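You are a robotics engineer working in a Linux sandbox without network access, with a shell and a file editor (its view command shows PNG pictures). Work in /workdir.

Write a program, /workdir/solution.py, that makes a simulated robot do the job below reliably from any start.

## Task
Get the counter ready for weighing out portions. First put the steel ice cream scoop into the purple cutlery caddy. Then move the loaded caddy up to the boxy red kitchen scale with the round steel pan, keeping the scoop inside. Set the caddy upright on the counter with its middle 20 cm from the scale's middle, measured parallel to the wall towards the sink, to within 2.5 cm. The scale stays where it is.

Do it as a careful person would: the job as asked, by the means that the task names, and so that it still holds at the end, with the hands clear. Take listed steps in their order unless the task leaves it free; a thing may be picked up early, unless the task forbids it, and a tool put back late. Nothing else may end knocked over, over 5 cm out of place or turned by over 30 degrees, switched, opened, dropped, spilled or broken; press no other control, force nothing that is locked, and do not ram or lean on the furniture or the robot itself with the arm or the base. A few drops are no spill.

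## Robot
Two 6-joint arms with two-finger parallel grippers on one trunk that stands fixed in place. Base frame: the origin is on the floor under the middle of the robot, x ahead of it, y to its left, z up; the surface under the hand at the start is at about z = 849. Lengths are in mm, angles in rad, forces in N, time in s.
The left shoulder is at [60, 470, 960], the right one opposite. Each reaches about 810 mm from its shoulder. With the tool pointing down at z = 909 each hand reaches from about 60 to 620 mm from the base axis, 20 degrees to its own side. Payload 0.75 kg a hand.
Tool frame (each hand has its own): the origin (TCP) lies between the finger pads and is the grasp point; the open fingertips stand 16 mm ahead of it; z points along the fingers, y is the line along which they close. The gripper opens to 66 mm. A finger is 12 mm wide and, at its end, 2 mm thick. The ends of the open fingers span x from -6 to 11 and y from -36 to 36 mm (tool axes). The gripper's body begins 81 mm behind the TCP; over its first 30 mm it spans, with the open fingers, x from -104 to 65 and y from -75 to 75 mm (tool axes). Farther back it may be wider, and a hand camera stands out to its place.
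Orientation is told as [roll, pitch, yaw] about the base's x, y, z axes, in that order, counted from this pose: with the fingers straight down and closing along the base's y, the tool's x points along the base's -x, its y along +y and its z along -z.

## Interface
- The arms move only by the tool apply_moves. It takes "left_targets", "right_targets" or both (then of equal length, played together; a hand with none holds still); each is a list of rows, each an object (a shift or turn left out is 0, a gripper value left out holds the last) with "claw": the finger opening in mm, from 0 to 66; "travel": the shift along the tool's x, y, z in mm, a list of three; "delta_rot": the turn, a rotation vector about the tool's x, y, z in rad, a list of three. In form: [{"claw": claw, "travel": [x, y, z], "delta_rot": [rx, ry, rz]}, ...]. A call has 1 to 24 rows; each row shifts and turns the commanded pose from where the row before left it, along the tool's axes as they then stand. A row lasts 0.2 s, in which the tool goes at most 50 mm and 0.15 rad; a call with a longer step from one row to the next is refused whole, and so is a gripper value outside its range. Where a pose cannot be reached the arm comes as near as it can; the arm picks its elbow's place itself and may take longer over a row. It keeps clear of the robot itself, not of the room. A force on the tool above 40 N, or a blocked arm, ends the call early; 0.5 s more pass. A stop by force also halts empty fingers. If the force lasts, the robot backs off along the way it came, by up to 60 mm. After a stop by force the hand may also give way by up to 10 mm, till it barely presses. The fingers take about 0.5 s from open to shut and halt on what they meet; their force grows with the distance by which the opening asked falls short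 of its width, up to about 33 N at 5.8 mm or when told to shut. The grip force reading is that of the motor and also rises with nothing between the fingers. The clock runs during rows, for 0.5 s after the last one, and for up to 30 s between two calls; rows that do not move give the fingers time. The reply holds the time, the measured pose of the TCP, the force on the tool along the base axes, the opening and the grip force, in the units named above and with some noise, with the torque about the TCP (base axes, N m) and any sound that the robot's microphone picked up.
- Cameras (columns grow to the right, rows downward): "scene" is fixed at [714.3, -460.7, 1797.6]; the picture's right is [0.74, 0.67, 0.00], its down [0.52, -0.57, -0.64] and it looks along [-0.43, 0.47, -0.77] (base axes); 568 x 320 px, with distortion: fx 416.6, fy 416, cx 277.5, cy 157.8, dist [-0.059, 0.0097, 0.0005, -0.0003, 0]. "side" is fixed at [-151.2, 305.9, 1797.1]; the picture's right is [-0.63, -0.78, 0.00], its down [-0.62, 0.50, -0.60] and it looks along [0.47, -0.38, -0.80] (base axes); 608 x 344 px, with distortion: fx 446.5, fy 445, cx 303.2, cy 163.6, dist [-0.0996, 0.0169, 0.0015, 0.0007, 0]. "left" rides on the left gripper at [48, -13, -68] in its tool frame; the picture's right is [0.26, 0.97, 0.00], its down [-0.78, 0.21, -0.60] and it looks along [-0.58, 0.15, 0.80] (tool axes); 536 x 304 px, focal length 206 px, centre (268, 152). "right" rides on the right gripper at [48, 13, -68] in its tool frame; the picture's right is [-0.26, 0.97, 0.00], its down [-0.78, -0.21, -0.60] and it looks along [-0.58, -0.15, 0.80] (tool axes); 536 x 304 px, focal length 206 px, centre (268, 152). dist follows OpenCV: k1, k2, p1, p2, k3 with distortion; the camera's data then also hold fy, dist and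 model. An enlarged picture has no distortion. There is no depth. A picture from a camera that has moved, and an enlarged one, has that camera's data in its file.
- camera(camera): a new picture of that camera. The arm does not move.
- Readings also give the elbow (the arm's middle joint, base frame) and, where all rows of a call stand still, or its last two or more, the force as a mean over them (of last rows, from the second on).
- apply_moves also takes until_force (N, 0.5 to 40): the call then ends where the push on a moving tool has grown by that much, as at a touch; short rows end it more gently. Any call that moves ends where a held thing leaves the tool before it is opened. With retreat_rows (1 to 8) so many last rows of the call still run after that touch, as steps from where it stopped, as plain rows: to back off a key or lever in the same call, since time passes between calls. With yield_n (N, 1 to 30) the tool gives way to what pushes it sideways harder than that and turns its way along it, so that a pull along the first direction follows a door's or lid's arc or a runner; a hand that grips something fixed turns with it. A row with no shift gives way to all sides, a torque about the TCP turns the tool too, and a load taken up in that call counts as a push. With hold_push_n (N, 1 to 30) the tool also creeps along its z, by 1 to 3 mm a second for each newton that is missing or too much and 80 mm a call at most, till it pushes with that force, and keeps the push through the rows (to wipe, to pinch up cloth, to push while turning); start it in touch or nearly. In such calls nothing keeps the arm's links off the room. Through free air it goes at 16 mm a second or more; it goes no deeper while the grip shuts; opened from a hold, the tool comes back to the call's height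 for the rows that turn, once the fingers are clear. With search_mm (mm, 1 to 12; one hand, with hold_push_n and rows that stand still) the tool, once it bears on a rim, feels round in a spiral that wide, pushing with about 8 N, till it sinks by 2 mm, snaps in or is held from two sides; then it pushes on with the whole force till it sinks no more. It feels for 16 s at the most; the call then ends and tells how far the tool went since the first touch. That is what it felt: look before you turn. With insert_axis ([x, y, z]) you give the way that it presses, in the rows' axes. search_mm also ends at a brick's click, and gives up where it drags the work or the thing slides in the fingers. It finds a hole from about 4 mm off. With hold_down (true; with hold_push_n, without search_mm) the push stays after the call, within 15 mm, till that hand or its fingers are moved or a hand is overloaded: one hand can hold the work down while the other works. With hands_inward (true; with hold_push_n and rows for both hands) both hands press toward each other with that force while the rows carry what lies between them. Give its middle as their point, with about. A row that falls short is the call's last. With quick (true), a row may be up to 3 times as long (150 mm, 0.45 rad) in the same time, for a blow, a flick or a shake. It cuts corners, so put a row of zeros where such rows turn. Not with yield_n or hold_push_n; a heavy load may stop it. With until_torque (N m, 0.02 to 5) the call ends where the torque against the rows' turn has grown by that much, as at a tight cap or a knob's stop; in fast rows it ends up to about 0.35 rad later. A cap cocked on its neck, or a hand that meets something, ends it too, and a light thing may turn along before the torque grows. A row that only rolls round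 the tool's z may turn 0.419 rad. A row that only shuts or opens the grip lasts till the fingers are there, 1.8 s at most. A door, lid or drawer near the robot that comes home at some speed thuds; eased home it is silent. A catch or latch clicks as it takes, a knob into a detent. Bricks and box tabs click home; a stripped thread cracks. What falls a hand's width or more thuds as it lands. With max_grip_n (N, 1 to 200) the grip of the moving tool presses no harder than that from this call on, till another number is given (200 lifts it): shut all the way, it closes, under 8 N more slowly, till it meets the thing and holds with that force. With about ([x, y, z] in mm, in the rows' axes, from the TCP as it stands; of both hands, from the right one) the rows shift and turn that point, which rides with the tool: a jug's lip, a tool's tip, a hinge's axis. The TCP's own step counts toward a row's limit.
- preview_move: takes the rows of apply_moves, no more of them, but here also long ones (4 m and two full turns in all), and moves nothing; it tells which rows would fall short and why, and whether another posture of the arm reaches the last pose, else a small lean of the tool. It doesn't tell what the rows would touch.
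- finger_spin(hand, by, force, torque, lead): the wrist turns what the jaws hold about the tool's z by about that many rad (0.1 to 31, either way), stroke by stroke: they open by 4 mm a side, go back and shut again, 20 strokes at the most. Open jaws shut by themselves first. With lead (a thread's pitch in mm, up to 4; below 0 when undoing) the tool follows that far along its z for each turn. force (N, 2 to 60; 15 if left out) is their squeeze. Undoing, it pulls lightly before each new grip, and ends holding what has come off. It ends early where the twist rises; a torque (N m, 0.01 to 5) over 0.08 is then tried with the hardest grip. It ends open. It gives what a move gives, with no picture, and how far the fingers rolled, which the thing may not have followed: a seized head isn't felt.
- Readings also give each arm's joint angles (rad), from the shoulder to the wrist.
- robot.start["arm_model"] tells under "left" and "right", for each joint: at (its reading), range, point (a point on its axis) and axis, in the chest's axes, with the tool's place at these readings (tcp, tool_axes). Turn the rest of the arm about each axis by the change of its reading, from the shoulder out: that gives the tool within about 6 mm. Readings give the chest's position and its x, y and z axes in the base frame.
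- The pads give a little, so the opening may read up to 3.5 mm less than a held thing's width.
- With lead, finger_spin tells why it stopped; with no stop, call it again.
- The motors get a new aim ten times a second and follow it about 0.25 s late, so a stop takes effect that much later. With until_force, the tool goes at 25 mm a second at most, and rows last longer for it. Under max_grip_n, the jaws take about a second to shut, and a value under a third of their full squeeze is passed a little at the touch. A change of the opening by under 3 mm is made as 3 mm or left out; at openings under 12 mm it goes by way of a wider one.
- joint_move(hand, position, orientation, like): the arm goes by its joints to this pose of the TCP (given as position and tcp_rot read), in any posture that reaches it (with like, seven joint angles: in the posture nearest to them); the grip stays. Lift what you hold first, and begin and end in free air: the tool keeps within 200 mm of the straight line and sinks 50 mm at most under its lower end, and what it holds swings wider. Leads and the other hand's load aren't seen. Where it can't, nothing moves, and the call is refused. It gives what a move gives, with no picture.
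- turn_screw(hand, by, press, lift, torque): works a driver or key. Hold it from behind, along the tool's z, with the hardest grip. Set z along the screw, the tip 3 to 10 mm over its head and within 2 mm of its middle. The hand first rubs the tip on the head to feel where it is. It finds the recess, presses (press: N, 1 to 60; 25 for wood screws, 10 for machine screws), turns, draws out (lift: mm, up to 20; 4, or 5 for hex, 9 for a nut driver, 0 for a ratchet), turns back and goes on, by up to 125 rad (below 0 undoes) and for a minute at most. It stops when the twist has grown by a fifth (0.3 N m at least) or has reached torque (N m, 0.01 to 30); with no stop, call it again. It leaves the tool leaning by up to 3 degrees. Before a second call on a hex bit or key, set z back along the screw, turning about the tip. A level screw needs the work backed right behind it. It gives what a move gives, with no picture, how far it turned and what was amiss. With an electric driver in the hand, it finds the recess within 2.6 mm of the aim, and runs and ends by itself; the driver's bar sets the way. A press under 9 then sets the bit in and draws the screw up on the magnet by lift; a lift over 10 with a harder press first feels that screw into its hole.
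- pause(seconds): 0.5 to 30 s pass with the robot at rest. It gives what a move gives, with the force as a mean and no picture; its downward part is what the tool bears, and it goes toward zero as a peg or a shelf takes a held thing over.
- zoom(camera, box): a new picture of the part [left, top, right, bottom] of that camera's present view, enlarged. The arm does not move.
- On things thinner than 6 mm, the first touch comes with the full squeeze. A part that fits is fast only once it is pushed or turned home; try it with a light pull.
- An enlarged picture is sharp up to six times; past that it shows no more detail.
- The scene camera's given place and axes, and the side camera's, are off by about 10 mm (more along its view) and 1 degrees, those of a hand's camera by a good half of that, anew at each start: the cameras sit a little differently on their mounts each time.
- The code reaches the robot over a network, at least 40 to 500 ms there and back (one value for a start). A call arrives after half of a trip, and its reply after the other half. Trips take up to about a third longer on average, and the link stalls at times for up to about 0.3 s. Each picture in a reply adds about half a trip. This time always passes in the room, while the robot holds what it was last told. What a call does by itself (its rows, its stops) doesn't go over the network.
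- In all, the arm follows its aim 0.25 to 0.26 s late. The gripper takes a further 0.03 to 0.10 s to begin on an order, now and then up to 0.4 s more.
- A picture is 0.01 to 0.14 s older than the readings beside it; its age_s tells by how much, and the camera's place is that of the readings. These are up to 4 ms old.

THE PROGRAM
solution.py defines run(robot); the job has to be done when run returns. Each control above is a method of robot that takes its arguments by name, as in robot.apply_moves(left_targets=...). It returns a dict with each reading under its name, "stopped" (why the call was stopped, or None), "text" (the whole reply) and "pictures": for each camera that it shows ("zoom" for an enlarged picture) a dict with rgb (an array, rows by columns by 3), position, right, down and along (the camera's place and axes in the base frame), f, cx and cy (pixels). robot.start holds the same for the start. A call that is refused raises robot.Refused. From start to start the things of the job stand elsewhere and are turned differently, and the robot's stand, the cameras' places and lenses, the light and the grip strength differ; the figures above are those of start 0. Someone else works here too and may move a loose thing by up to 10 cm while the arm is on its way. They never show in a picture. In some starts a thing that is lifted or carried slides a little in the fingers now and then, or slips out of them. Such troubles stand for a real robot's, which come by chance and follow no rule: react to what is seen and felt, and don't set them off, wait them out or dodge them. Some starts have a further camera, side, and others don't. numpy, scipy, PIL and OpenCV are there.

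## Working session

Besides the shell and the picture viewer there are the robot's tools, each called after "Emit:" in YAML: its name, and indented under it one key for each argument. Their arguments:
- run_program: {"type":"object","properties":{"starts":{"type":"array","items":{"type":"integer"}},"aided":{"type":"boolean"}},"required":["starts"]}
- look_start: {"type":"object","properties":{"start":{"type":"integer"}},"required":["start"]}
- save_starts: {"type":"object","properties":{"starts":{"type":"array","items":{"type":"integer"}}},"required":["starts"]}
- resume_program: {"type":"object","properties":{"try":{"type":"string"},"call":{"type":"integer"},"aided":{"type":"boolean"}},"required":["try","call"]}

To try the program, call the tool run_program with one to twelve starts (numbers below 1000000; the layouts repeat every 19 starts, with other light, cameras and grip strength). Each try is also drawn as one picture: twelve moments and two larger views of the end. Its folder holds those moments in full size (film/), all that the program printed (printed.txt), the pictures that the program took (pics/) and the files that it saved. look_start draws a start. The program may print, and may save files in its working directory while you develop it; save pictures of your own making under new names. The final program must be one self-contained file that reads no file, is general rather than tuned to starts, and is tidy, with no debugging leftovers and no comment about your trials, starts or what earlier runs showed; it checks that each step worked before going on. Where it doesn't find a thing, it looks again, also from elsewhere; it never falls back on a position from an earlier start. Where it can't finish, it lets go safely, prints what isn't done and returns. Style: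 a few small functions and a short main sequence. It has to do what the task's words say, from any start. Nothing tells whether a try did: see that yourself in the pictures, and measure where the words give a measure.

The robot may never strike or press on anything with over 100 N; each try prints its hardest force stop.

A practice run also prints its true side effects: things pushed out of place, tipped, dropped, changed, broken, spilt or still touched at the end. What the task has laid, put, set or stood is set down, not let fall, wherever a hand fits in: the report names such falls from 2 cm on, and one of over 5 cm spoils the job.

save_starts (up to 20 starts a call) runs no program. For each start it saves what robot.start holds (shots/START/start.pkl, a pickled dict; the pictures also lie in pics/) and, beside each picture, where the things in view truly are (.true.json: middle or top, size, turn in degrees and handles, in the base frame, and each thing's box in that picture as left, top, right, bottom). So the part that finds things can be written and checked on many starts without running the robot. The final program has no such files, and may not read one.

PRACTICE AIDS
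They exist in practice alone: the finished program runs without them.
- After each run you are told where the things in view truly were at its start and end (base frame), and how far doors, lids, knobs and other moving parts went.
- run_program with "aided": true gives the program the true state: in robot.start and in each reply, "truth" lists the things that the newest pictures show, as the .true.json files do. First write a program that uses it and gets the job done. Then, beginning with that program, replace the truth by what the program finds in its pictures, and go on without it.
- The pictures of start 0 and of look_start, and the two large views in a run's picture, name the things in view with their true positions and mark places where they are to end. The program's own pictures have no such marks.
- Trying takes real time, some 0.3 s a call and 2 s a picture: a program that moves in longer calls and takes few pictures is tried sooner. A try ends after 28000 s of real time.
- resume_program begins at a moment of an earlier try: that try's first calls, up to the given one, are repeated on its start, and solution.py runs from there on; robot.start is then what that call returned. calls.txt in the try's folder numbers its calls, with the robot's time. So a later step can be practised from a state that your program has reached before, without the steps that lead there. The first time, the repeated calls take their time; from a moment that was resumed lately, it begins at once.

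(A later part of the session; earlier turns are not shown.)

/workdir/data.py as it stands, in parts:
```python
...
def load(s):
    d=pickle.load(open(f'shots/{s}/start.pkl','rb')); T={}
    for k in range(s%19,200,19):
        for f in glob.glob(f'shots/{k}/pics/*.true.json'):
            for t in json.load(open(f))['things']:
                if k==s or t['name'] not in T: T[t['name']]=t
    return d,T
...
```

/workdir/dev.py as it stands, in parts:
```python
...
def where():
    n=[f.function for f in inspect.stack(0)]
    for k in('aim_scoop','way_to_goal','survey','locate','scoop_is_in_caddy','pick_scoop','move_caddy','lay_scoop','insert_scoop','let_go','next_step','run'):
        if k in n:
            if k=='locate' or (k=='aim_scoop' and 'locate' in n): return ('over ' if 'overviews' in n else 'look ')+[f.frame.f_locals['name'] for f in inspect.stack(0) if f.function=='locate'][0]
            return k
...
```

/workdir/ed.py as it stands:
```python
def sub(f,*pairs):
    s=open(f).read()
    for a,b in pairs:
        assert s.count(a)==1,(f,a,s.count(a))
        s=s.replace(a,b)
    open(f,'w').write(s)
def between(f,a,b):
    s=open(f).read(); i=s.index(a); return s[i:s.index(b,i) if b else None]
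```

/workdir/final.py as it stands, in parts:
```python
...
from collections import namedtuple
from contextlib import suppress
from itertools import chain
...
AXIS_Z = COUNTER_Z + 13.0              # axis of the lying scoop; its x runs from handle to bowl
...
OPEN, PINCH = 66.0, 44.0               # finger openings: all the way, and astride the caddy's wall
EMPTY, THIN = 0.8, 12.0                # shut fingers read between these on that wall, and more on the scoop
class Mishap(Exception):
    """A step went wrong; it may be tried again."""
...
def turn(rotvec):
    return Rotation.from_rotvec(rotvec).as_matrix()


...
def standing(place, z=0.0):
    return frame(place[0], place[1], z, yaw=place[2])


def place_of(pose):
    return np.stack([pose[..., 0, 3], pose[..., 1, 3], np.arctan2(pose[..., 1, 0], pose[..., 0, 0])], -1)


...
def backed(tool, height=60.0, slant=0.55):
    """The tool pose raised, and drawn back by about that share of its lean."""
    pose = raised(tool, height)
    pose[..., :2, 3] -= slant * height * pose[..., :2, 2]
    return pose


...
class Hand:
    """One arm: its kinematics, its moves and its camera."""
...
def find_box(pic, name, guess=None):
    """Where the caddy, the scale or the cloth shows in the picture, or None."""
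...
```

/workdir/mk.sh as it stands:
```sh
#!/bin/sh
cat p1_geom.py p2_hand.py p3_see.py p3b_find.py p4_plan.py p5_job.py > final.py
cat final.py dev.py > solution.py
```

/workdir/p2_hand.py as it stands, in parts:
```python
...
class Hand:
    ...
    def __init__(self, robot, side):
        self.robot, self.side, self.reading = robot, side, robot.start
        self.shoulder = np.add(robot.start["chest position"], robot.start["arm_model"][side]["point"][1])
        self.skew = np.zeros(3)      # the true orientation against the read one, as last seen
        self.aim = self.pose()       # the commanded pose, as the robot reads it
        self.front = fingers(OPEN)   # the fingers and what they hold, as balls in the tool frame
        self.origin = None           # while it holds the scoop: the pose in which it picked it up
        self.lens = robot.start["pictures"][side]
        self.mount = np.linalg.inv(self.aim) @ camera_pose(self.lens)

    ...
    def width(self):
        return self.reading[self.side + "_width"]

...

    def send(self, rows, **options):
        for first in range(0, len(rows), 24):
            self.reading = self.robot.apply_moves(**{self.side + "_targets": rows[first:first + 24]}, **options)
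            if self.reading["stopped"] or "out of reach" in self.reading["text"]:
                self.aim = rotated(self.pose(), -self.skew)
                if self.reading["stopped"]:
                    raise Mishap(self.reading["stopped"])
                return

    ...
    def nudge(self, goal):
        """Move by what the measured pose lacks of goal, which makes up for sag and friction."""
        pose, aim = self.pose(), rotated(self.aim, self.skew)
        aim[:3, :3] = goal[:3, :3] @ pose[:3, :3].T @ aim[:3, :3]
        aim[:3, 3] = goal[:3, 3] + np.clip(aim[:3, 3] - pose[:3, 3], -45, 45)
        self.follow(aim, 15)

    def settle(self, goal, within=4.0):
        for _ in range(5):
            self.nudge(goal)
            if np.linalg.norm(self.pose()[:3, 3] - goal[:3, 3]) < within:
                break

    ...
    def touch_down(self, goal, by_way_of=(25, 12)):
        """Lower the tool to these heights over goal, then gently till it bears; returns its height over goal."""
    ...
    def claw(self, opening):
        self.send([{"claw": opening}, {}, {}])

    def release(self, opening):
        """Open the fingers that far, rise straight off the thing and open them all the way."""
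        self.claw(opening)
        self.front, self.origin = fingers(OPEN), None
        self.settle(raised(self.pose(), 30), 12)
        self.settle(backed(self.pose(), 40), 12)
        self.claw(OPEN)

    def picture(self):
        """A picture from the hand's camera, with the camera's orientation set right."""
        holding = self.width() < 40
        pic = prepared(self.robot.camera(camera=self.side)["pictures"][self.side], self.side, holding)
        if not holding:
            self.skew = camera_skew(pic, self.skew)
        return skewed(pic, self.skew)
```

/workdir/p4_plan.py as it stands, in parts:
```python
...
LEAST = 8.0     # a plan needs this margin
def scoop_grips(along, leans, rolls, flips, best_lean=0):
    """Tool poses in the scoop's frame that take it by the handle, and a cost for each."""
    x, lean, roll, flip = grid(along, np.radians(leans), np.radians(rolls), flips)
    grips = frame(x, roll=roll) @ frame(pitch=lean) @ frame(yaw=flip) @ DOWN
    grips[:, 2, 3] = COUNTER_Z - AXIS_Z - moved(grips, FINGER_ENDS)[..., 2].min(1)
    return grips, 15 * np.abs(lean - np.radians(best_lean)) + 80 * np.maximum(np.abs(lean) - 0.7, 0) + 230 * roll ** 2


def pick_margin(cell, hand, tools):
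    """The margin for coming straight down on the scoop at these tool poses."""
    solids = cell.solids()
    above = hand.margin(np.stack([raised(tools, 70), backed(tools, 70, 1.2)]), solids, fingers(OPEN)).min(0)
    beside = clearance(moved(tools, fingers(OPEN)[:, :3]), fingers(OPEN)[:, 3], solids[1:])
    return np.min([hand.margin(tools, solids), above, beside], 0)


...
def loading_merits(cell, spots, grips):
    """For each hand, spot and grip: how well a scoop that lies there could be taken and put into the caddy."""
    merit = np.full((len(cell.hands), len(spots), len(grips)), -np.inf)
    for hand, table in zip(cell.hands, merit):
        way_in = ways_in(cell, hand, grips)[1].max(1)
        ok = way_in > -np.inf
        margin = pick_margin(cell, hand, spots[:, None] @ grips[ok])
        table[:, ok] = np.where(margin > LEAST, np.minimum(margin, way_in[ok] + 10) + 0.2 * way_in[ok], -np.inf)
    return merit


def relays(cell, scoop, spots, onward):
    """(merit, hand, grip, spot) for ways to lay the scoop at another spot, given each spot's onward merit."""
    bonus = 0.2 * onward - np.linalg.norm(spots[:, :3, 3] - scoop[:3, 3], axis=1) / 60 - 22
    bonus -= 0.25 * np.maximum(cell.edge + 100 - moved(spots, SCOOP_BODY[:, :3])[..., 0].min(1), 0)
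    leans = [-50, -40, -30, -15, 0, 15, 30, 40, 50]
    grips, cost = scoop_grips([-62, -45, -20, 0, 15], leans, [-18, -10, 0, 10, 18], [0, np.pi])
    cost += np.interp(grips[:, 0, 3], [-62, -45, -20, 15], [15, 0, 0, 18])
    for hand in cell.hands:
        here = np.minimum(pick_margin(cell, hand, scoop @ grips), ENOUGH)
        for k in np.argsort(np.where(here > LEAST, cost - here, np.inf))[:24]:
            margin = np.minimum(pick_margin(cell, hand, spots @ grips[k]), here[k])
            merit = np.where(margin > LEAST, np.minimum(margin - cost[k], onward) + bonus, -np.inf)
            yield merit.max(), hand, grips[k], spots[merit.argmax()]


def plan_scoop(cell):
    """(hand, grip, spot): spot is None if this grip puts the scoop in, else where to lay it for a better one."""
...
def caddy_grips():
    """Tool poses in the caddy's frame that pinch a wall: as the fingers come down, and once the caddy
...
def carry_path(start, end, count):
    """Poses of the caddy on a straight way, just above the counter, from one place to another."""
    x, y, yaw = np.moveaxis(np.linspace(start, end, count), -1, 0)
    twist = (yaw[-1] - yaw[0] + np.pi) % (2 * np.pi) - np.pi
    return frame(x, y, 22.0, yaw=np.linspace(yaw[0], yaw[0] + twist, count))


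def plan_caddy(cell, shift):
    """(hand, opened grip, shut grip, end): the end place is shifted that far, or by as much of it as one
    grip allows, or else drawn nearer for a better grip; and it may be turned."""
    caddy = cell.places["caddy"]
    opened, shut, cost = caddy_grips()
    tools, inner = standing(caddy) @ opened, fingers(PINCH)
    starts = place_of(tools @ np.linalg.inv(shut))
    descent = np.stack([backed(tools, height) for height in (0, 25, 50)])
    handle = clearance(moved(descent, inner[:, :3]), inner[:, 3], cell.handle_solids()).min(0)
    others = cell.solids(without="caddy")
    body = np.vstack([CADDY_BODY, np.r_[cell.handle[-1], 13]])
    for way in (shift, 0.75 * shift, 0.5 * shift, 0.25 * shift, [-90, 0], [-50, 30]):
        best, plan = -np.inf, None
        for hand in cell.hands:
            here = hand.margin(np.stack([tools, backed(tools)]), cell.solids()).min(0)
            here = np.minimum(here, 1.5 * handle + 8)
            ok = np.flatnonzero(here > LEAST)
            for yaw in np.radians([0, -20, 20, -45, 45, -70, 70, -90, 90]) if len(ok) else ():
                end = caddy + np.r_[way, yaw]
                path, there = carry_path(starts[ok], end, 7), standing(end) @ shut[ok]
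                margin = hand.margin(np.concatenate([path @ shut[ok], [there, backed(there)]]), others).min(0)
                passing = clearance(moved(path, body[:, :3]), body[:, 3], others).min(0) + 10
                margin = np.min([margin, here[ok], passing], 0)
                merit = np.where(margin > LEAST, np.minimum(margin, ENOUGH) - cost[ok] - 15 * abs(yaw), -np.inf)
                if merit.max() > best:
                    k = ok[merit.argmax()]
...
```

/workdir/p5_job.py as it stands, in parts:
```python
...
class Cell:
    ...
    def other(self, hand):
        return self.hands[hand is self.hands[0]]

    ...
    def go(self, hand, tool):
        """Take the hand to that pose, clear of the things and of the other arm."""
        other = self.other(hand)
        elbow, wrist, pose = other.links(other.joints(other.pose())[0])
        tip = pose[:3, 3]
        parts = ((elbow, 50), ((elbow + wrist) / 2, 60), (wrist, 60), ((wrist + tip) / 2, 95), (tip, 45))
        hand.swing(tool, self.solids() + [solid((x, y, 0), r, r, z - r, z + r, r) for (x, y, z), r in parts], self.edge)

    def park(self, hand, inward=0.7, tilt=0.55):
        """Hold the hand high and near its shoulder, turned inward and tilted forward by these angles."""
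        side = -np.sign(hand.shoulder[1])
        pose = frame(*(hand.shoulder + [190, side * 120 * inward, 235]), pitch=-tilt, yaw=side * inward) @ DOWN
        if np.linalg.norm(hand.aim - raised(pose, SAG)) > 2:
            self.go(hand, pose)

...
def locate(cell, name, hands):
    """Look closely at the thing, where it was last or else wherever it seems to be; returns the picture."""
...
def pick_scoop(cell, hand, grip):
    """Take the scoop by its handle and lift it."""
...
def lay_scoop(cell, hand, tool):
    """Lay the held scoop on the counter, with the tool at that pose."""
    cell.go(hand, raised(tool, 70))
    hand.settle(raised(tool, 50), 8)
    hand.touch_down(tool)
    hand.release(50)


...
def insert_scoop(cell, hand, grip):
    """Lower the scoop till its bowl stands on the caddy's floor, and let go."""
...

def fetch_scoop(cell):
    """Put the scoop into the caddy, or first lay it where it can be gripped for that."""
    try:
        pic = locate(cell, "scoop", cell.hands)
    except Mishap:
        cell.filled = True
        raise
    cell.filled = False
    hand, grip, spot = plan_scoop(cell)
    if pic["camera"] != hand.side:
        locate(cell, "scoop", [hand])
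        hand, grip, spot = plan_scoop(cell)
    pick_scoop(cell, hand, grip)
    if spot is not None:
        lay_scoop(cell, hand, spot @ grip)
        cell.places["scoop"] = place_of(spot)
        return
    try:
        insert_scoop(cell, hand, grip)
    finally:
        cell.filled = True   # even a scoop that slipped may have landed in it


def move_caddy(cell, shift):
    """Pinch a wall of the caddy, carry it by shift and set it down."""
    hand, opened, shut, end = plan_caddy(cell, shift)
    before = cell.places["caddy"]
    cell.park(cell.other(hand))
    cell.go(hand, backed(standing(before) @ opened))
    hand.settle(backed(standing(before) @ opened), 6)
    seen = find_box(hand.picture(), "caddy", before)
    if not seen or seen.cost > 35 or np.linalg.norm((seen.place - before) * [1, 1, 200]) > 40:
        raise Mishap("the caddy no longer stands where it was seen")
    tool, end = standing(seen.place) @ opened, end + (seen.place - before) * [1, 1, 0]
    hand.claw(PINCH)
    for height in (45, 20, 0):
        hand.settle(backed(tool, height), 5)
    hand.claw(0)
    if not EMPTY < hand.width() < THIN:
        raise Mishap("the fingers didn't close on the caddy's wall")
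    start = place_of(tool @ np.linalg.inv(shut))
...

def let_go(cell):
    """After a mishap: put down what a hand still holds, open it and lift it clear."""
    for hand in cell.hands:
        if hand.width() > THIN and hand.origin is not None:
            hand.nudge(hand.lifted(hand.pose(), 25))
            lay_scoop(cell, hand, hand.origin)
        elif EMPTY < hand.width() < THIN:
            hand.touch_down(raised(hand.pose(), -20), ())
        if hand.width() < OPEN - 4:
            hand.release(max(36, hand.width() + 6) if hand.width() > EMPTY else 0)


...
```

```bash
cd /workdir && grep -h -A1 "pick_scoop \(left\|right\) scoop" runs/01[2-9]*/log.txt runs/02*/log.txt | grep "pick_scoop \(left\|right\) scoop" | awk '{print $5,$3,$6}' | sort -n | head -60 | column -c 160; grep -c "" /dev/null; sed -n 1,40p viz.py
```

```text
0
import numpy as np, cv2, pickle
def proj(pic,P):
    P=np.asarray(P,float); M=np.array([pic['right'],pic['down'],pic['along']])
    c=(P-pic['position'])@M.T; x=c[...,:2]/np.maximum(c[...,2:],1)
    if 'dist' in pic:
        k1,k2,p1,p2,k3=pic['dist']; r=(x**2).sum(-1,keepdims=True); a,b=x[...,:1],x[...,1:]
        x=x*(1+k1*r+k2*r*r)+np.concatenate([2*p1*a*b+p2*(r+2*a*a),p1*(r+2*b*b)+2*p2*a*b],-1)
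    return x*[pic['f'],pic.get('fy',pic['f'])]+[pic['cx'],pic['cy']]
def poly(im,pic,P,col,closed=True,k=1):
    cv2.polylines(im,[np.round(((proj(pic,P)+0.0)*k-0.5)*8).astype(np.int32)],closed,col,1,cv2.LINE_AA,3)
def box(im,pic,c,s,yaw,col,k=1):
    a=np.radians(yaw);R=np.array([[np.cos(a),-np.sin(a),0],[np.sin(a),np.cos(a),0],[0,0,1]])
    S=np.array([[1,1],[1,-1],[-1,-1],[-1,1]])
    lo=np.c_[S,-np.ones(4)]*np.array(s)/2@R.T+c; hi=np.c_[S,np.ones(4)]*np.array(s)/2@R.T+c
    poly(im,pic,lo,col,k=k);poly(im,pic,hi,col,k=k)
    for a,b in zip(lo,hi): poly(im,pic,[a,b],col,k=k)
def overlay(pic,T,k=1):
    im=cv2.resize(pic['rgb'],None,fx=k,fy=k).copy()
    for n in('purple cutlery caddy','dial scale','ice cream scoop'):
        if n in T: box(im,pic,T[n]['centre'],T[n]['size'],T[n]['yaw'],(0,255,0),k)
    return im
def sheet(ims,cols,out,size=None):
    if size: ims=[cv2.resize(i,size,interpolation=cv2.INTER_AREA) for i in ims]
    ims=list(ims)+[np.zeros_like(ims[0])]*(-len(ims)%cols)
    cv2.imwrite(out,np.vstack([np.hstack(ims[i:i+cols]) for i in range(0,len(ims),cols)])[:,:,::-1])bash: column: command not found
```

```bash
cd /workdir && grep -h "pick_scoop \(left\|right\) scoop" runs/01[2-9]*/log.txt runs/02*/log.txt | awk '{print $5,substr($3,1,1),$6}' | sort -n | sed "s/('e',//; s/)//" | head -64 | paste - - - -;  grep -h "pick_scoop \(left\|right\) scoop" runs/01[2-9]*/log.txt runs/02*/log.txt | wc -l
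```

```text
0.04 l [-66,-48,-3]	0.09 l [24,-118,-33]	0.12 l [-27,260,-113]	0.12 l [28,93,10]
0.15 l [35,4,28]	0.16 l [10,159,-17]	0.18 l [28,36,32]	0.20 l [-11,32,27]
0.28 l [6,50,-27]	0.32 l [102,96,-113]	0.34 l [31,-36,7]	0.34 l [36,-12,-34]
0.42 l [34,-26,4]	0.43 r [26,34,-2]	0.44 l [-24,-10,-3]	0.45 r [25,33,-2]
0.45 r [26,34,-2]	0.45 r [26,34,-2]	0.46 l [-57,11,-2]	0.46 l [22,-11,2]
0.46 r [23,29,-2]	0.46 r [24,30,-2]	0.46 r [24,31,-2]	0.46 r [25,32,-2]
0.46 r [25,33,-2]	0.47 r [24,29,-2]	0.48 l [11,-4,-8]	0.48 r [-18,-20,2]
0.50 l [-10,-4,1]	0.50 l [2,11,-5]	0.50 r [-4,-14,0]	0.53 r [2,-6,-2]
0.53 r [24,26,-1]	0.54 l [4,6,-1]	0.54 r [14,19,-1]	0.54 r [19,-3,-2]
0.55 l [-11,-12,1]	0.55 l [-15,-12,1]	0.55 l [20,24,1]	0.55 r [10,17,-3]
0.56 l [-3,-15,1]	0.56 l [-6,14,1]	0.56 r [-6,-12,2]	0.56 r [10,9,4]
0.56 r [2,-28,0]	0.57 l [-10,20,2]	0.57 l [-4,10,0]	0.57 l [-8,-4,1]
0.57 l [20,32,-1]	0.57 r [-7,-6,-2]	0.57 r [4,-1,0]	0.58 l [-11,5,1]
0.58 l [-11,8,1]	0.58 l [-12,-29,2]	0.58 l [-12,14,2]	0.58 l [-12,5,0]
0.58 l [-13,0,0]	0.58 l [-30,-18,1]	0.58 l [-8,-2,1]	0.58 l [12,0,-1]
0.58 l [6,8,1]	0.58 r [18,-8,-1]	0.58 r [18,-9,0]	0.58 r [9,18,-1]
193
```

```bash
cd /workdir && cat > e1.py <<'EOF'
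from ed import *
sub('p1_geom.py',("from contextlib import suppress","from contextlib import contextmanager, suppress"))
sub('p2_hand.py',("""        self.lens = robot.start""","""        self.failures = []           # where its grips came to nothing
        self.lens = robot.start"""),
("""    def send(self, rows, **options):""",'''    @contextmanager
    def attempt(self, tool):
        """Note it if the grip at this tool pose comes to nothing, other than by a chance slip."""
        try:
            yield
        except Mishap as mishap:
            if "left the tool" not in str(mishap):
                self.failures.append(tool[:3, 3])
            raise

    def doubt(self, tools):
        """A cost for gripping near where that has failed, so that the next plan differs."""
        return sum(15 * np.exp(-((tools[..., :3, 3] - at) ** 2).sum(-1) / 60 ** 2) for at in self.failures)

    def send(self, rows, **options):'''))
sub('p4_plan.py',("""        margin = pick_margin(cell, hand, spots[:, None] @ grips[ok])
        table[:, ok] = np.where(margin > LEAST, np.minimum(margin, way_in[ok] + 10) + 0.2 * way_in[ok], -np.inf)
""","""        tools = spots[:, None] @ grips[ok]
        margin = pick_margin(cell, hand, tools)
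        worth = np.minimum(margin, way_in[ok] + 10) + 0.2 * way_in[ok] - hand.doubt(tools)
        table[:, ok] = np.where(margin > LEAST, worth, -np.inf)
"""),
("""    grips, cost = scoop_grips([-62, -45, -20, 0, 15], leans, [-18, -10, 0, 10, 18], [0, np.pi])
    cost += np.interp(grips[:, 0, 3], [-62, -45, -20, 15], [15, 0, 0, 18])
    for hand in cell.hands:
""","""    grips, awkward = scoop_grips([-62, -45, -20, 0, 15], leans, [-18, -10, 0, 10, 18], [0, np.pi])
    awkward += np.interp(grips[:, 0, 3], [-62, -45, -20, 15], [15, 0, 0, 18])
    for hand in cell.hands:
        cost = awkward + hand.doubt(scoop @ grips)
"""),
("""    opened, shut, cost = caddy_grips()
""","""    opened, shut, awkward = caddy_grips()
"""),
("""            ok = np.flatnonzero(here > LEAST)
""","""            ok, cost = np.flatnonzero(here > LEAST), awkward + hand.doubt(tools)
"""))
s=open('p5_job.py').read()
a=s.index('def fetch_scoop'); b=s.index('def let_go')
s=s[:a]+'''def fetch_scoop(cell):
    """Put the scoop into the caddy, or first lay it where it can be gripped for that."""
    try:
        locate(cell, "scoop", cell.hands)
    except Mishap:
        cell.filled = True
        raise
    cell.filled = False
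    hand, grip, spot = plan_scoop(cell)
    with hand.attempt(standing(cell.places["scoop"], AXIS_Z) @ grip):
        pick_scoop(cell, hand, grip)
        if spot is not None:
            lay_scoop(cell, hand, spot @ grip)
            cell.places["scoop"] = place_of(spot)
            return
        try:
            insert_scoop(cell, hand, grip)
        finally:
            cell.filled = True   # even a scoop that slipped may have landed in it


def pinch_caddy(cell, hand, grip):
    """Pinch a wall of the caddy; returns where the caddy stood, as seen from just above."""
    before = cell.places["caddy"]
    cell.park(cell.other(hand))
    cell.go(hand, backed(standing(before) @ grip))
    hand.settle(backed(standing(before) @ grip), 6)
    seen = find_box(hand.picture(), "caddy", before)
    if not seen or seen.cost > 35 or np.linalg.norm((seen.place - before) * [1, 1, 200]) > 40:
        raise Mishap("the caddy no longer stands where it was seen")
    hand.claw(PINCH)
    for height in (45, 20, 0):
        hand.settle(backed(standing(seen.place) @ grip, height), 5)
    hand.claw(0)
    if not EMPTY < hand.width() < THIN:
        raise Mishap("the fingers didn't close on the caddy's wall")
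    return seen.place


def move_caddy(cell, shift):
    """Take the caddy by a wall, carry it by shift and set it down."""
    hand, opened, shut, end = plan_caddy(cell, shift)
    before = cell.places["caddy"]
    with hand.attempt(standing(before) @ opened):
        place = pinch_caddy(cell, hand, opened)
        start, end = place_of(standing(place) @ opened @ np.linalg.inv(shut)), end + (place - before) * [1, 1, 0]
        for pose in carry_path(start, end, int(np.linalg.norm((end - start)[:2]) / 50) + 3):
            hand.settle(pose @ shut, 7)
            cell.places["caddy"] = place_of(pose)
        hand.settle(pose @ shut, 3)
        hand.touch_down(standing(end) @ shut, ())
        hand.release(36)


'''+s[b:]
open('p5_job.py','w').write(s)
EOF
python e1.py && ./mk.sh && awk 'length>120' final.py; python -c "import final"; python -m pyflakes final.py; grep -E "move_caddy touch|move_caddy . claw (0|36)" runs/024*/log.txt | cut -c5-150
```

```text
/024_start57/log.txt:170 move_caddy r claw 0 w2.2 [318,-15,956] lag-6 S[339,22,923] y-155 t48 C[339,19,915] y-2 t0
/024_start57/log.txt:185 move_caddy touch -1
/024_start57/log.txt:186 move_caddy r claw 36 w36.0 [374,-207,956] lag-17 S[420,-193,923] y159 t48 C[417,-195,915] y-48 t0
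/024_start58/log.txt:158 move_caddy r claw 0 w2.2 [518,-95,955] lag-6 S[520,-39,925] y-22 t131 C[521,-42,915] y0 t0
/024_start58/log.txt:174 move_caddy touch 1
/024_start58/log.txt:175 move_caddy r claw 36 w36.0 [437,-264,957] lag-6 S[474,-222,924] y-67 t131 C[471,-226,915] y-42 t0
/024_start59/log.txt:181 move_caddy r claw 0 w2.2 [538,-50,957] lag-5 S[538,-4,926] y-9 t135 C[540,-8,916] y18 t1
/024_start59/log.txt:200 move_caddy touch 5
/024_start59/log.txt:201 move_caddy r claw 36 w36.2 [529,-400,962] lag-22 S[574,-376,925] y-72 t135 C[572,-379,915] y-45 t0
/024_start60/log.txt:129 move_caddy r claw 0 w2.1 [475,-83,960] lag-6 S[520,-59,932] y-28 t59 C[541,-72,915] y1 t0
/024_start60/log.txt:141 move_caddy touch 2
/024_start60/log.txt:142 move_caddy r claw 36 w36.0 [461,-226,958] lag-22 S[506,-201,932] y-28 t59 C[527,-214,915] y1 t0
/024_start61/log.txt:171 move_caddy r claw 0 w2.2 [592,-186,959] lag-4 S[589,-121,926] y-15 t129 C[590,-133,915] y2 t0
/024_start61/log.txt:183 move_caddy touch 2
/024_start61/log.txt:184 move_caddy r claw 36 w36.3 [516,-272,957] lag-27 S[556,-220,926] y-59 t129 C[549,-230,915] y-41 t0
/024_start62/log.txt:460 move_caddy r claw 0 w3.6 [521,-216,939] lag-12 S[530,-171,923] y-33 t49 C[530,-175,915] y-6 t0
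/024_start62/log.txt:472 move_caddy touch -27
/024_start62/log.txt:473 move_caddy r claw 36 w36.1 [623,-175,940] lag-15 S[645,-133,923] y-50 t49 C[644,-136,915] y-22 t0
/024_start63/log.txt:102 move_caddy l claw 0 w1.9 [549,115,964] lag-8 S[553,68,924] y-153 t49 C[552,64,916] y-1 t1
/024_start63/log.txt:116 move_caddy touch -1
/024_start63/log.txt:117 move_caddy l claw 36 w35.8 [509,-43,964] lag-17 S[497,-88,923] y-176 t48 C[495,-91,915] y-22 t0
/024_start63/log.txt:154 move_caddy r claw 0 w1.9 [460,-128,955] lag-6 S[497,-87,923] y-176 t48 C[495,-91,915] y-22 t0
/024_start63/log.txt:164 move_caddy touch -2
/024_start63/log.txt:165 move_caddy r claw 36 w35.8 [426,-155,955] lag-23 S[474,-128,923] y164 t48 C[471,-131,915] y-42 t0
/024_start64/log.txt:123 move_caddy r claw 0 w2.1 [354,-46,956] lag-3 S[421,-35,925] y-24 t131 C[421,-40,915] y2 t0
/024_start64/log.txt:135 move_caddy touch 0
/024_start64/log.txt:136 move_caddy r claw 36 w36.0 [556,-118,954] lag-17 S[622,-129,925] y-45 t131 C[621,-135,915] y-19 t0
/024_start69/log.txt:90 move_caddy r claw 0 w2.2 [362,-104,962] lag-17 S[426,-71,925] y-21 t130 C[427,-79,915] y1 t0
/024_start69/log.txt:105 move_caddy touch 4
/024_start69/log.txt:106 move_caddy r claw 36 w36.2 [465,-340,962] lag-18 S[529,-310,925] y-19 t130 C[530,-317,915] y3 t0
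/024_start72/log.txt:436 move_caddy r claw 0 w2.0 [405,-130,961] lag-22 S[473,-115,926] y-163 t51 C[471,-131,915] y2 t0
/024_start72/log.txt:450 move_caddy touch 26
/024_start72/log.txt:451 move_caddy r claw 36 w36.0 [385,-348,976] lag10 S[454,-330,926] y-163 t51 C[452,-346,915] y2 t0
python3.13: No module named pyflakes
```

```bash
cd /workdir && ls runs/024_start62 && sed -n '450,475p' runs/024_start62/calls.txt | cut -c1-260; python - <<'EOF'
import pickle,numpy as np
F=pickle.load(open('/workdir/runs/024_start62/forces.pkl','rb'))
print(len(F))
EOF
```

```text
calls.txt
film
film.png
forces.pkl
log.pkl
log.txt
pics
printed.txt
solution.py
450 763.3 s apply_moves
451 763.4 s camera
452 764.9 s apply_moves
453 766.0 s apply_moves
454 767.2 s apply_moves
455 768.3 s apply_moves
456 769.5 s apply_moves
457 770.6 s apply_moves
458 771.8 s apply_moves
459 773.0 s apply_moves
460 774.3 s apply_moves
461 775.9 s apply_moves
462 777.0 s apply_moves
463 778.3 s apply_moves
464 779.5 s apply_moves
465 780.7 s apply_moves
466 781.8 s apply_moves
467 783.0 s apply_moves
468 784.0 s apply_moves
469 785.7 s apply_moves
470 787.5 s apply_moves
471 789.2 s apply_moves
472 791.0 s apply_moves
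473 792.3 s apply_moves
474 793.7 s apply_moves
475 794.7 s apply_moves
324
```

```bash
cd /workdir && cat > t43.py <<'EOF'
import pickle,numpy as np,sys
from final import *
d=sys.argv[1]; a,b=map(int,sys.argv[2:4]); side=sys.argv[4]
F=pickle.load(open(f'{d}/forces.pkl','rb'))
calls=[int(l.split()[0]) for l in open(f'{d}/calls.txt') if 'apply_moves' in l]
class R: start=pickle.load(open('shots/0/start.pkl','rb'))
h=Hand(R,side)
for c,(j,f,s) in zip(calls,F):
    if a<=c<=b:
        j=np.array(j); q=np.array([j[0],j[1],np.pi/2*0+j[1]+j[3],0,0,0])
        m=R.start['arm_model'][side]; T=np.eye(4); 
        for k in range(7):
            ax=np.array(m['axis'][k]); p=np.array(m['point'][k]); Rk=turn(ax*(j[k]-m['at'][k])); A=np.eye(4); A[:3,:3]=Rk; A[:3,3]=p-Rk@p; T=T@A
        tcp=T[:3,:3]@m['tcp']+T[:3,3]+R.start['chest position']
        print(c,np.round(tcp),j,f,s)
EOF
python t43.py runs/024_start62 450 476 right
```

```text
450 [ 498. -208. 1026.] [ 0.679  0.154  0.     1.651 -0.525  0.787 -2.267] [2.7, 1.7, 5.8] None
452 [ 497. -207. 1025.] [ 0.679  0.154  0.     1.653 -0.522  0.782 -2.269] [0.0, 1.0, 4.6] None
453 [ 504. -207. 1014.] [ 0.677  0.18   0.     1.665 -0.572  0.747 -2.22 ] [-0.3, 1.3, 5.9] None
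454 [ 514. -209.  987.] [ 0.661  0.23   0.     1.689 -0.618  0.684 -2.168] [0.4, 1.1, 6.4] None
455 [ 522. -205.  984.] [ 0.656  0.246  0.     1.693 -0.656  0.628 -2.098] [-2.7, 2.7, 16.3] None
456 [ 522. -205.  982.] [ 0.656  0.248  0.     1.695 -0.66   0.627 -2.094] [-10.2, -2.8, 22.2] None
457 [ 521. -205.  982.] [ 0.656  0.248  0.     1.693 -0.654  0.634 -2.107] [-19.7, -7.7, 28.2] None
458 [ 522. -216.  938.] [ 0.641  0.323  0.     1.702 -0.654  0.646 -2.161] [-1.8, 0.8, 16.2] None
459 [ 522. -216.  939.] [ 0.642  0.319  0.     1.705 -0.658  0.646 -2.152] [12.1, 8.8, 3.0] None
460 [ 521. -215.  939.] [ 0.644  0.319  0.     1.705 -0.658  0.646 -2.147] [8.4, 5.4, 0.7] None
461 [ 520. -210.  971.] [ 0.651  0.272  0.     1.672 -0.609  0.684 -2.201] [1.7, 1.1, -11.9] None
462 [ 521. -209.  990.] [ 0.651  0.244  0.     1.656 -0.599  0.696 -2.201] [6.0, 3.5, -7.5] None
463 [ 545. -202. 1009.] [ 0.651  0.304  0.     1.517 -0.618  0.771 -2.128] [-12.2, -10.7, -5.6] None
464 [ 547. -201.  990.] [ 0.653  0.346  0.     1.504 -0.623  0.784 -2.129] [-13.3, -11.3, -4.5] None
465 [ 571. -192.  987.] [ 0.653  0.454  0.     1.342 -0.623  0.873 -2.091] [-14.3, -11.5, -4.5] None
466 [ 598. -184.  990.] [ 0.651  0.586  0.     1.11  -0.623  1.012 -2.059] [-15.4, -13.3, -5.0] None
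467 [ 623. -173.  988.] [ 0.651  0.747  0.     0.829 -0.614  1.154 -2.056] [-21.3, -17.3, -6.3] None
468 [ 624. -174.  988.] [ 0.649  0.749  0.     0.827 -0.613  1.154 -2.056] [-4.9, -2.8, -1.6] None
469 [ 622. -175.  970.] [ 0.649  0.752  0.     0.878 -0.621  1.119 -2.03 ] [8.1, 6.1, 2.5] None
470 [ 622. -175.  955.] [ 0.649  0.754  0.     0.922 -0.635  1.079 -1.997] [4.3, 5.1, 2.2] None
471 [ 622. -175.  945.] [ 0.649  0.756  0.     0.956 -0.654  1.044 -1.969] [2.6, 2.8, 4.2] None
472 [ 623. -175.  940.] [ 0.649  0.757  0.     0.974 -0.667  1.023 -1.944] [-1.8, -2.3, 4.8] None
473 [ 623. -175.  941.] [ 0.648  0.757  0.     0.974 -0.667  1.021 -1.939] [3.5, 3.4, 5.8] None
474 [ 622. -177.  956.] [ 0.648  0.754  0.     0.922 -0.642  1.087 -1.995] [-10.1, -8.5, -4.8] None
475 [ 625. -174.  969.] [ 0.648  0.752  0.     0.887 -0.634  1.098 -2.012] [-7.1, -6.7, -6.5] None
476 [ 614. -170.  996.] [ 0.667  0.735  0.     0.824 -0.616  1.192 -2.054] [4.4, 2.5, -7.5] None
```

```bash
cd /workdir && python - <<'EOF'
import glob,re
out=[]
for f in sorted(glob.glob('runs/01[2-9]*/log.txt')+glob.glob('runs/02*/log.txt')):
    z=None
    for l in open(f):
        m=re.match(r"plan \w+ \[-?\d+,-?\d+,(9\d\d)\]",l)
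        if m: z=int(m[1])
        m=re.match(r"\d+ move_caddy . claw 0 w([\d.]+) \[.*?,(\d+)\] lag(-?\d+)",l)
        if m: out.append((int(m[2])-z,int(m[3]),float(m[1]),f[5:16]))
out.sort(); print(len(out),out[:5],out[-6:]); print(sorted(o[1] for o in out)[-8:])
EOF
cat > e1.py <<'EOF'
from ed import *
sub('p2_hand.py',("""        \"\"\"Move by what the measured pose lacks of goal, which makes up for sag and friction.\"\"\"""",
"""        \"\"\"Move by what the measured pose lacks of goal, which makes up for sag and friction;
        if held up from below, don't press on much.\"\"\""""),
("np.clip(aim[:3, 3] - pose[:3, 3], -45, 45)","np.clip(aim[:3, 3] - pose[:3, 3], [-45, -45, -10], 45)"))
sub('p5_job.py',("""        hand.settle(backed(standing(seen.place) @ grip, height), 5)
""","""        hand.settle(backed(standing(seen.place) @ grip, height), 5)
        if hand.pose()[2, 3] > grip[2, 3] + height + 10:
            raise Mishap("the fingers didn't get down over the caddy's wall")
"""))
EOF
python e1.py && ./mk.sh
```

```text
74 [(-28, -12, 3.6, '024_start62'), (-4, -29, 2.1, '019_start39'), (-4, -12, 2.1, '017_start21'), (-3, -8, 1.9, '024_start63'), (-3, -7, 2.2, '012_start3/')] [(4, -22, 1.9, '017_start28'), (4, -22, 2.0, '024_start72'), (4, -6, 2.1, '013_start12'), (5, -20, 2.2, '018_start38'), (5, -17, 2.2, '024_start69'), (5, -6, 2.1, '013_start10')]
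[-2, -2, -1, -1, -1, -1, -1, 3]
```

Emit:
run_program:
  starts: [62,72,65,66,67,68,70,71,73,74,75]
  aided: true

```text
start 62: the program ran to its end; ended at 213 s after 149 calls; force stops 0; side effects: none; picture: runs/025_start62/film.png
truly, at the start (base frame, mm): ice cream scoop middle [481.0, 103.0, 862.0], turned 134.0 degrees; purple cutlery caddy middle [533.0, -169.0, 915.0], turned 0.0 degrees; tiled counter top [640.0, -550.0, 850.0], turned 0.0 degrees; drainer cover middle [639.0, 528.0, 1071.0], turned to -0.0 degrees (shut 0.0, open 112.0); scale pan middle [645.0, -337.0, 1047.0], slid to -0.0 (shut -2.0, open 16.0); blue dish cloth middle [689.0, 518.0, 1112.0], its own corners [[559.0, 378.0, 1038.0], [845.0, 378.0, 1127.0], [845.0, 655.0, 1125.0], [560.0, 654.0, 1042.0]], 86% lying open; dial scale middle [645.0, -341.0, 934.0], turned 0.0 degrees
truly, at the end (base frame, mm): ice cream scoop middle [649.0, -121.0, 926.0], turned -39.0 degrees; purple cutlery caddy middle [647.0, -131.0, 915.0], turned -20.0 degrees; tiled counter top [640.0, -550.0, 850.0], turned 0.0 degrees; scale pan middle [645.0, -337.0, 1047.0], slid to -0.0 (shut -2.0, open 16.0); drainer cover middle [639.0, 528.0, 1071.0], turned to -0.0 degrees (shut 0.0, open 112.0)
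truly, parts that move: drainer cover turns from 0 (shut) to 112 (open) degrees: -0 at the start, -0 to -0 on the way, -0 at the end; scale pan slides from -2 (shut) to 16 (open) mm: -0 at the start, -0 to -0 on the way, -0 at the end

start 72: the program ran to its end; ended at 396 s after 247 calls; force stops 0; side effects: none; picture: runs/025_start72/film.png
truly, at the start (base frame, mm): ice cream scoop middle [596.0, 120.0, 862.0], turned 125.0 degrees; purple cutlery caddy middle [464.0, -151.0, 915.0], turned 0.0 degrees; tiled counter top [590.0, -550.0, 850.0], turned 0.0 degrees; drainer cover middle [589.0, 528.0, 1071.0], turned to -0.0 degrees (shut 0.0, open 112.0); blue dish cloth middle [639.0, 518.0, 1112.0], its own corners [[509.0, 378.0, 1038.0], [795.0, 378.0, 1127.0], [795.0, 655.0, 1125.0], [510.0, 654.0, 1042.0]], 86% lying open; scale pan middle [455.0, -543.0, 1047.0], slid to -0.0 (shut -2.0, open 16.0); dial scale middle [455.0, -547.0, 934.0], turned 0.0 degrees
truly, at the end (base frame, mm): ice cream scoop middle [470.0, -329.0, 929.0], turned -157.0 degrees; purple cutlery caddy middle [455.0, -341.0, 915.0], turned -1.0 degrees; tiled counter top [590.0, -550.0, 850.0], turned 0.0 degrees; scale pan middle [455.0, -543.0, 1047.0], slid to -0.0 (shut -2.0, open 16.0); dial scale middle [455.0, -547.0, 934.0], turned 0.0 degrees; drainer cover middle [589.0, 528.0, 1071.0], turned to -0.0 degrees (shut 0.0, open 112.0); blue dish cloth middle [639.0, 518.0, 1112.0], its own corners [[509.0, 378.0, 1038.0], [795.0, 378.0, 1127.0], [795.0, 655.0, 1125.0], [510.0, 654.0, 1042.0]], 86% lying open
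truly, parts that move: drainer cover turns from 0 (shut) to 112 (open) degrees: -0 at the start, -0 to -0 on the way, -0 at the end; scale pan slides from -2 (shut) to 16 (open) mm: -0 at the start, -0 to -0 on the way, -0 at the end; scale needle turns from 0 (shut) to 350 (open) degrees: 0 at the start, 0 to 0 on the way, 0 at the end

start 65: the program ran to its end; ended at 436 s after 266 calls; force stops 1, the hardest at 40 N; side effects: none; picture: runs/025_start65/film.png
truly, at the start (base frame, mm): ice cream scoop middle [575.0, 197.0, 862.0], turned -117.0 degrees; purple cutlery caddy middle [551.0, -187.0, 915.0], turned 0.0 degrees; drainer cover middle [639.0, 528.0, 1071.0], turned to -0.0 degrees (shut 0.0, open 112.0); blue dish cloth middle [689.0, 518.0, 1112.0], its own corners [[559.0, 378.0, 1038.0], [845.0, 378.0, 1127.0], [845.0, 655.0, 1125.0], [560.0, 654.0, 1042.0]], 86% lying open; scale pan middle [572.0, -486.0, 1047.0], slid to -0.0 (shut -2.0, open 16.0)
truly, at the end (base frame, mm): ice cream scoop middle [569.0, -279.0, 925.0], turned -22.0 degrees; purple cutlery caddy middle [569.0, -285.0, 915.0], turned 1.0 degrees; scale pan middle [572.0, -486.0, 1047.0], slid to -0.0 (shut -2.0, open 16.0); dial scale middle [572.0, -490.0, 934.0], turned 0.0 degrees; drainer cover middle [639.0, 528.0, 1071.0], turned to -0.0 degrees (shut 0.0, open 112.0)
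truly, parts that move: drainer cover turns from 0 (shut) to 112 (open) degrees: -0 at the start, -0 to -0 on the way, -0 at the end; scale pan slides from -2 (shut) to 16 (open) mm: -0 at the start, -0 to -0 on the way, -0 at the end

start 66: the program ran to its end; ended at 445 s after 277 calls; force stops 0; side effects: none; picture: runs/025_start66/film.png
truly, at the start (base frame, mm): ice cream scoop middle [399.0, 144.0, 862.0], turned -11.0 degrees; purple cutlery caddy middle [309.0, -53.0, 915.0], turned 0.0 degrees; drainer cover middle [539.0, 528.0, 1071.0], turned to -0.0 degrees (shut 0.0, open 112.0); blue dish cloth middle [589.0, 518.0, 1112.0], its own corners [[459.0, 378.0, 1038.0], [745.0, 378.0, 1127.0], [745.0, 655.0, 1125.0], [460.0, 654.0, 1042.0]], 86% lying open; scale pan middle [491.0, -520.0, 1047.0], slid to -0.0 (shut -2.0, open 16.0)
truly, at the end (base frame, mm): ice cream scoop middle [492.0, -311.0, 924.0], turned -139.0 degrees; purple cutlery caddy middle [491.0, -315.0, 915.0], turned 14.0 degrees; scale pan middle [491.0, -520.0, 1047.0], slid to -0.0 (shut -2.0, open 16.0); drainer cover middle [539.0, 528.0, 1071.0], turned to -0.0 degrees (shut 0.0, open 112.0); blue dish cloth middle [589.0, 518.0, 1112.0], its own corners [[459.0, 378.0, 1038.0], [745.0, 378.0, 1127.0], [745.0, 655.0, 1125.0], [460.0, 654.0, 1042.0]], 86% lying open; dial scale middle [491.0, -524.0, 934.0], turned 0.0 degrees
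truly, parts that move: drainer cover turns from 0 (shut) to 112 (open) degrees: -0 at the start, -0 to -0 on the way, -0 at the end; scale pan slides from -2 (shut) to 16 (open) mm: -0 at the start, -0 to -0 on the way, -0 at the end

start 67: the program ran to its end; ended at 238 s after 148 calls; force stops 0; side effects: none; picture: runs/025_start67/film.png
truly, at the start (base frame, mm): ice cream scoop middle [539.0, 79.0, 862.0], turned -179.0 degrees; purple cutlery caddy middle [348.0, -92.0, 915.0], turned 0.0 degrees; drainer cover middle [539.0, 478.0, 1071.0], turned to -0.0 degrees (shut 0.0, open 112.0); blue dish cloth middle [589.0, 468.0, 1112.0], its own corners [[459.0, 328.0, 1038.0], [745.0, 328.0, 1127.0], [745.0, 605.0, 1125.0], [460.0, 604.0, 1042.0]], 86% lying open; scale pan middle [536.0, -508.0, 1047.0], slid to -0.0 (shut -2.0, open 16.0); covered dish drainer middle [638.0, 478.0, 990.0], turned 0.0 degrees
truly, at the end (base frame, mm): ice cream scoop middle [547.0, -302.0, 924.0], turned -154.0 degrees; purple cutlery caddy middle [545.0, -306.0, 915.0], turned -1.0 degrees; drainer cover middle [539.0, 478.0, 1071.0], turned to -0.0 degrees (shut 0.0, open 112.0); scale pan middle [536.0, -508.0, 1047.0], slid to -0.0 (shut -2.0, open 16.0); blue dish cloth middle [589.0, 468.0, 1112.0], its own corners [[459.0, 328.0, 1038.0], [745.0, 328.0, 1127.0], [745.0, 605.0, 1125.0], [460.0, 604.0, 1042.0]], 86% lying open; dial scale middle [536.0, -512.0, 934.0], turned 0.0 degrees
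truly, parts that move: drainer cover turns from 0 (shut) to 112 (open) degrees: -0 at the start, -0 to -0 on the way, -0 at the end; scale pan slides from -2 (shut) to 16 (open) mm: -0 at the start, -0 to -0 on the way, -0 at the end; scale needle turns from 0 (shut) to 350 (open) degrees: 0 at the start, 0 to 0 on the way, 0 at the end

start 68: the program ran to its end; ended at 270 s after 179 calls; force stops 0; side effects: none; picture: runs/025_start68/film.png
truly, at the start (base frame, mm): ice cream scoop middle [497.0, 236.0, 862.0], turned -39.0 degrees; purple cutlery caddy middle [419.0, -120.0, 915.0], turned 0.0 degrees
truly, at the end (base frame, mm): ice cream scoop middle [645.0, -154.0, 925.0], turned 43.0 degrees; purple cutlery caddy middle [643.0, -146.0, 915.0], turned 20.0 degrees; tiled counter top [590.0, -550.0, 850.0], turned 0.0 degrees; drainer cover middle [589.0, 528.0, 1071.0], turned to -0.0 degrees (shut 0.0, open 112.0); scale pan middle [639.0, -350.0, 1047.0], slid to -0.0 (shut -2.0, open 16.0); blue dish cloth middle [639.0, 518.0, 1112.0], its own corners [[509.0, 378.0, 1038.0], [795.0, 378.0, 1127.0], [795.0, 655.0, 1125.0], [510.0, 654.0, 1042.0]], 86% lying open
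truly, parts that move: scale pan slides from -2 (shut) to 16 (open) mm: -0 at the start, -0 to -0 on the way, -0 at the end; drainer cover turns from 0 (shut) to 112 (open) degrees: -0 at the start, -0 to -0 on the way, -0 at the end

start 70: the program ran to its end; ended at 220 s after 154 calls; force stops 0; side effects: none; picture: runs/025_start70/film.png
truly, at the start (base frame, mm): ice cream scoop middle [519.0, 23.0, 862.0], turned 130.0 degrees; purple cutlery caddy middle [416.0, -155.0, 915.0], turned 0.0 degrees; drainer cover middle [589.0, 528.0, 1071.0], turned to -0.0 degrees (shut 0.0, open 112.0); blue dish cloth middle [639.0, 518.0, 1112.0], its own corners [[509.0, 378.0, 1038.0], [795.0, 378.0, 1127.0], [795.0, 655.0, 1125.0], [510.0, 654.0, 1042.0]], 86% lying open; scale pan middle [558.0, -399.0, 1047.0], slid to -0.0 (shut -2.0, open 16.0); dial scale middle [558.0, -403.0, 934.0], turned 0.0 degrees
truly, at the end (base frame, mm): ice cream scoop middle [563.0, -181.0, 926.0], turned -162.0 degrees; purple cutlery caddy middle [559.0, -194.0, 915.0], turned 0.0 degrees; tiled counter top [590.0, -550.0, 850.0], turned 0.0 degrees; scale pan middle [558.0, -399.0, 1047.0], slid to -0.0 (shut -2.0, open 16.0); drainer cover middle [589.0, 528.0, 1071.0], turned to -0.0 degrees (shut 0.0, open 112.0); dial scale middle [558.0, -403.0, 934.0], turned 0.0 degrees; blue dish cloth middle [639.0, 518.0, 1112.0], its own corners [[509.0, 378.0, 1038.0], [795.0, 378.0, 1127.0], [795.0, 655.0, 1125.0], [510.0, 654.0, 1042.0]], 86% lying open
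truly, parts that move: drainer cover turns from 0 (shut) to 112 (open) degrees: -0 at the start, -0 to -0 on the way, -0 at the end; scale pan slides from -2 (shut) to 16 (open) mm: -0 at the start, -0 to -0 on the way, -0 at the end

start 71: the program ran to its end; ended at 223 s after 139 calls; force stops 0; side effects: none; picture: runs/025_start71/film.png
truly, at the start (base frame, mm): ice cream scoop middle [516.0, 155.0, 862.0], turned -30.0 degrees; purple cutlery caddy middle [487.0, -181.0, 915.0], turned 0.0 degrees; drainer cover middle [589.0, 528.0, 1071.0], turned to -0.0 degrees (shut 0.0, open 112.0); blue dish cloth middle [639.0, 518.0, 1112.0], its own corners [[509.0, 378.0, 1038.0], [795.0, 378.0, 1127.0], [795.0, 655.0, 1125.0], [510.0, 654.0, 1042.0]], 86% lying open; scale pan middle [592.0, -329.0, 1047.0], slid to -0.0 (shut -2.0, open 16.0)
truly, at the end (base frame, mm): ice cream scoop middle [581.0, -121.0, 927.0], turned -33.0 degrees; purple cutlery caddy middle [587.0, -124.0, 915.0], turned 0.0 degrees; tiled counter top [590.0, -550.0, 850.0], turned 0.0 degrees; scale pan middle [592.0, -329.0, 1047.0], slid to -0.0 (shut -2.0, open 16.0); drainer cover middle [589.0, 528.0, 1071.0], turned to -0.0 degrees (shut 0.0, open 112.0); blue dish cloth middle [639.0, 518.0, 1112.0], its own corners [[509.0, 378.0, 1038.0], [795.0, 378.0, 1127.0], [795.0, 655.0, 1125.0], [510.0, 654.0, 1042.0]], 86% lying open; dial scale middle [592.0, -333.0, 934.0], turned 0.0 degrees
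truly, parts that move: drainer cover turns from 0 (shut) to 112 (open) degrees: -0 at the start, -0 to -0 on the way, -0 at the end; scale pan slides from -2 (shut) to 16 (open) mm: -0 at the start, -0 to -0 on the way, -0 at the end

start 73: the program ran to its end; ended at 257 s after 173 calls; force stops 0; side effects: none; picture: runs/025_start73/film.png
truly, at the start (base frame, mm): ice cream scoop middle [474.0, 124.0, 862.0], turned -164.0 degrees; purple cutlery caddy middle [457.0, -33.0, 915.0], turned 0.0 degrees; drainer cover middle [639.0, 528.0, 1071.0], turned to -0.0 degrees (shut 0.0, open 112.0); blue dish cloth middle [689.0, 518.0, 1112.0], its own corners [[559.0, 378.0, 1038.0], [845.0, 378.0, 1127.0], [845.0, 655.0, 1125.0], [560.0, 654.0, 1042.0]], 86% lying open
truly, at the end (base frame, mm): ice cream scoop middle [690.0, -343.0, 928.0], turned 138.0 degrees; purple cutlery caddy middle [681.0, -345.0, 915.0], turned -45.0 degrees; tiled counter top [640.0, -550.0, 850.0], turned 0.0 degrees; drainer cover middle [639.0, 528.0, 1071.0], turned to -0.0 degrees (shut 0.0, open 112.0)
truly, parts that move: drainer cover turns from 0 (shut) to 112 (open) degrees: -0 at the start, -0 to -0 on the way, -0 at the end; scale pan slides from -2 (shut) to 16 (open) mm: -0 at the start, -0 to -0 on the way, -0 at the end

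start 74: the program ran to its end; ended at 204 s after 117 calls; force stops 0; side effects: none; picture: runs/025_start74/film.png
truly, at the start (base frame, mm): ice cream scoop middle [421.0, 21.0, 862.0], turned -86.0 degrees; purple cutlery caddy middle [501.0, -160.0, 915.0], turned 0.0 degrees; tiled counter top [590.0, -550.0, 850.0], turned 0.0 degrees; scale pan middle [424.0, -387.0, 1047.0], slid to -0.0 (shut -2.0, open 16.0); drainer cover middle [589.0, 528.0, 1071.0], turned to -0.0 degrees (shut 0.0, open 112.0); dial scale middle [424.0, -391.0, 934.0], turned 0.0 degrees; blue dish cloth middle [639.0, 518.0, 1112.0], its own corners [[509.0, 378.0, 1038.0], [795.0, 378.0, 1127.0], [795.0, 655.0, 1125.0], [510.0, 654.0, 1042.0]], 86% lying open
truly, at the end (base frame, mm): ice cream scoop middle [423.0, -178.0, 925.0], turned -27.0 degrees; purple cutlery caddy middle [423.0, -186.0, 915.0], turned -5.0 degrees; tiled counter top [590.0, -550.0, 850.0], turned 0.0 degrees; scale pan middle [424.0, -387.0, 1047.0], slid to -0.0 (shut -2.0, open 16.0); dial scale middle [424.0, -391.0, 934.0], turned 0.0 degrees; drainer cover middle [589.0, 528.0, 1071.0], turned to -0.0 degrees (shut 0.0, open 112.0); blue dish cloth middle [639.0, 518.0, 1112.0], its own corners [[509.0, 378.0, 1038.0], [795.0, 378.0, 1127.0], [795.0, 655.0, 1125.0], [510.0, 654.0, 1042.0]], 86% lying open
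truly, parts that move: scale pan slides from -2 (shut) to 16 (open) mm: -0 at the start, -0 to -0 on the way, -0 at the end; drainer cover turns from 0 (shut) to 112 (open) degrees: -0 at the start, -0 to -0 on the way, -0 at the end

start 75: the program ran to its end; ended at 433 s after 238 calls; force stops 1, the hardest at 40 N; side effects: none; picture: runs/025_start75/film.png
truly, at the start (base frame, mm): ice cream scoop middle [451.0, 206.0, 862.0], turned 113.0 degrees; purple cutlery caddy middle [453.0, -26.0, 915.0], turned 0.0 degrees; scale pan middle [537.0, -309.0, 1047.0], slid to -0.0 (shut -2.0, open 16.0); dial scale middle [537.0, -313.0, 934.0], turned 0.0 degrees
truly, at the end (base frame, mm): ice cream scoop middle [547.0, -99.0, 924.0], turned -23.0 degrees; purple cutlery caddy middle [547.0, -103.0, 915.0], turned 2.0 degrees; tiled counter top [590.0, -500.0, 850.0], turned 0.0 degrees; scale pan middle [537.0, -309.0, 1047.0], slid to -0.0 (shut -2.0, open 16.0); dial scale middle [537.0, -313.0, 934.0], turned 0.0 degrees; drainer cover middle [589.0, 578.0, 1071.0], turned to -0.0 degrees (shut 0.0, open 112.0); blue dish cloth middle [639.0, 568.0, 1112.0], its own corners [[509.0, 428.0, 1038.0], [795.0, 428.0, 1127.0], [795.0, 705.0, 1125.0], [510.0, 704.0, 1042.0]], 86% lying open
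truly, parts that move: scale pan slides from -2 (shut) to 16 (open) mm: -0 at the start, -0 to -0 on the way, -0 at the end; drainer cover turns from 0 (shut) to 112 (open) degrees: -0 at the start, -0 to -0 on the way, -0 at the end
```

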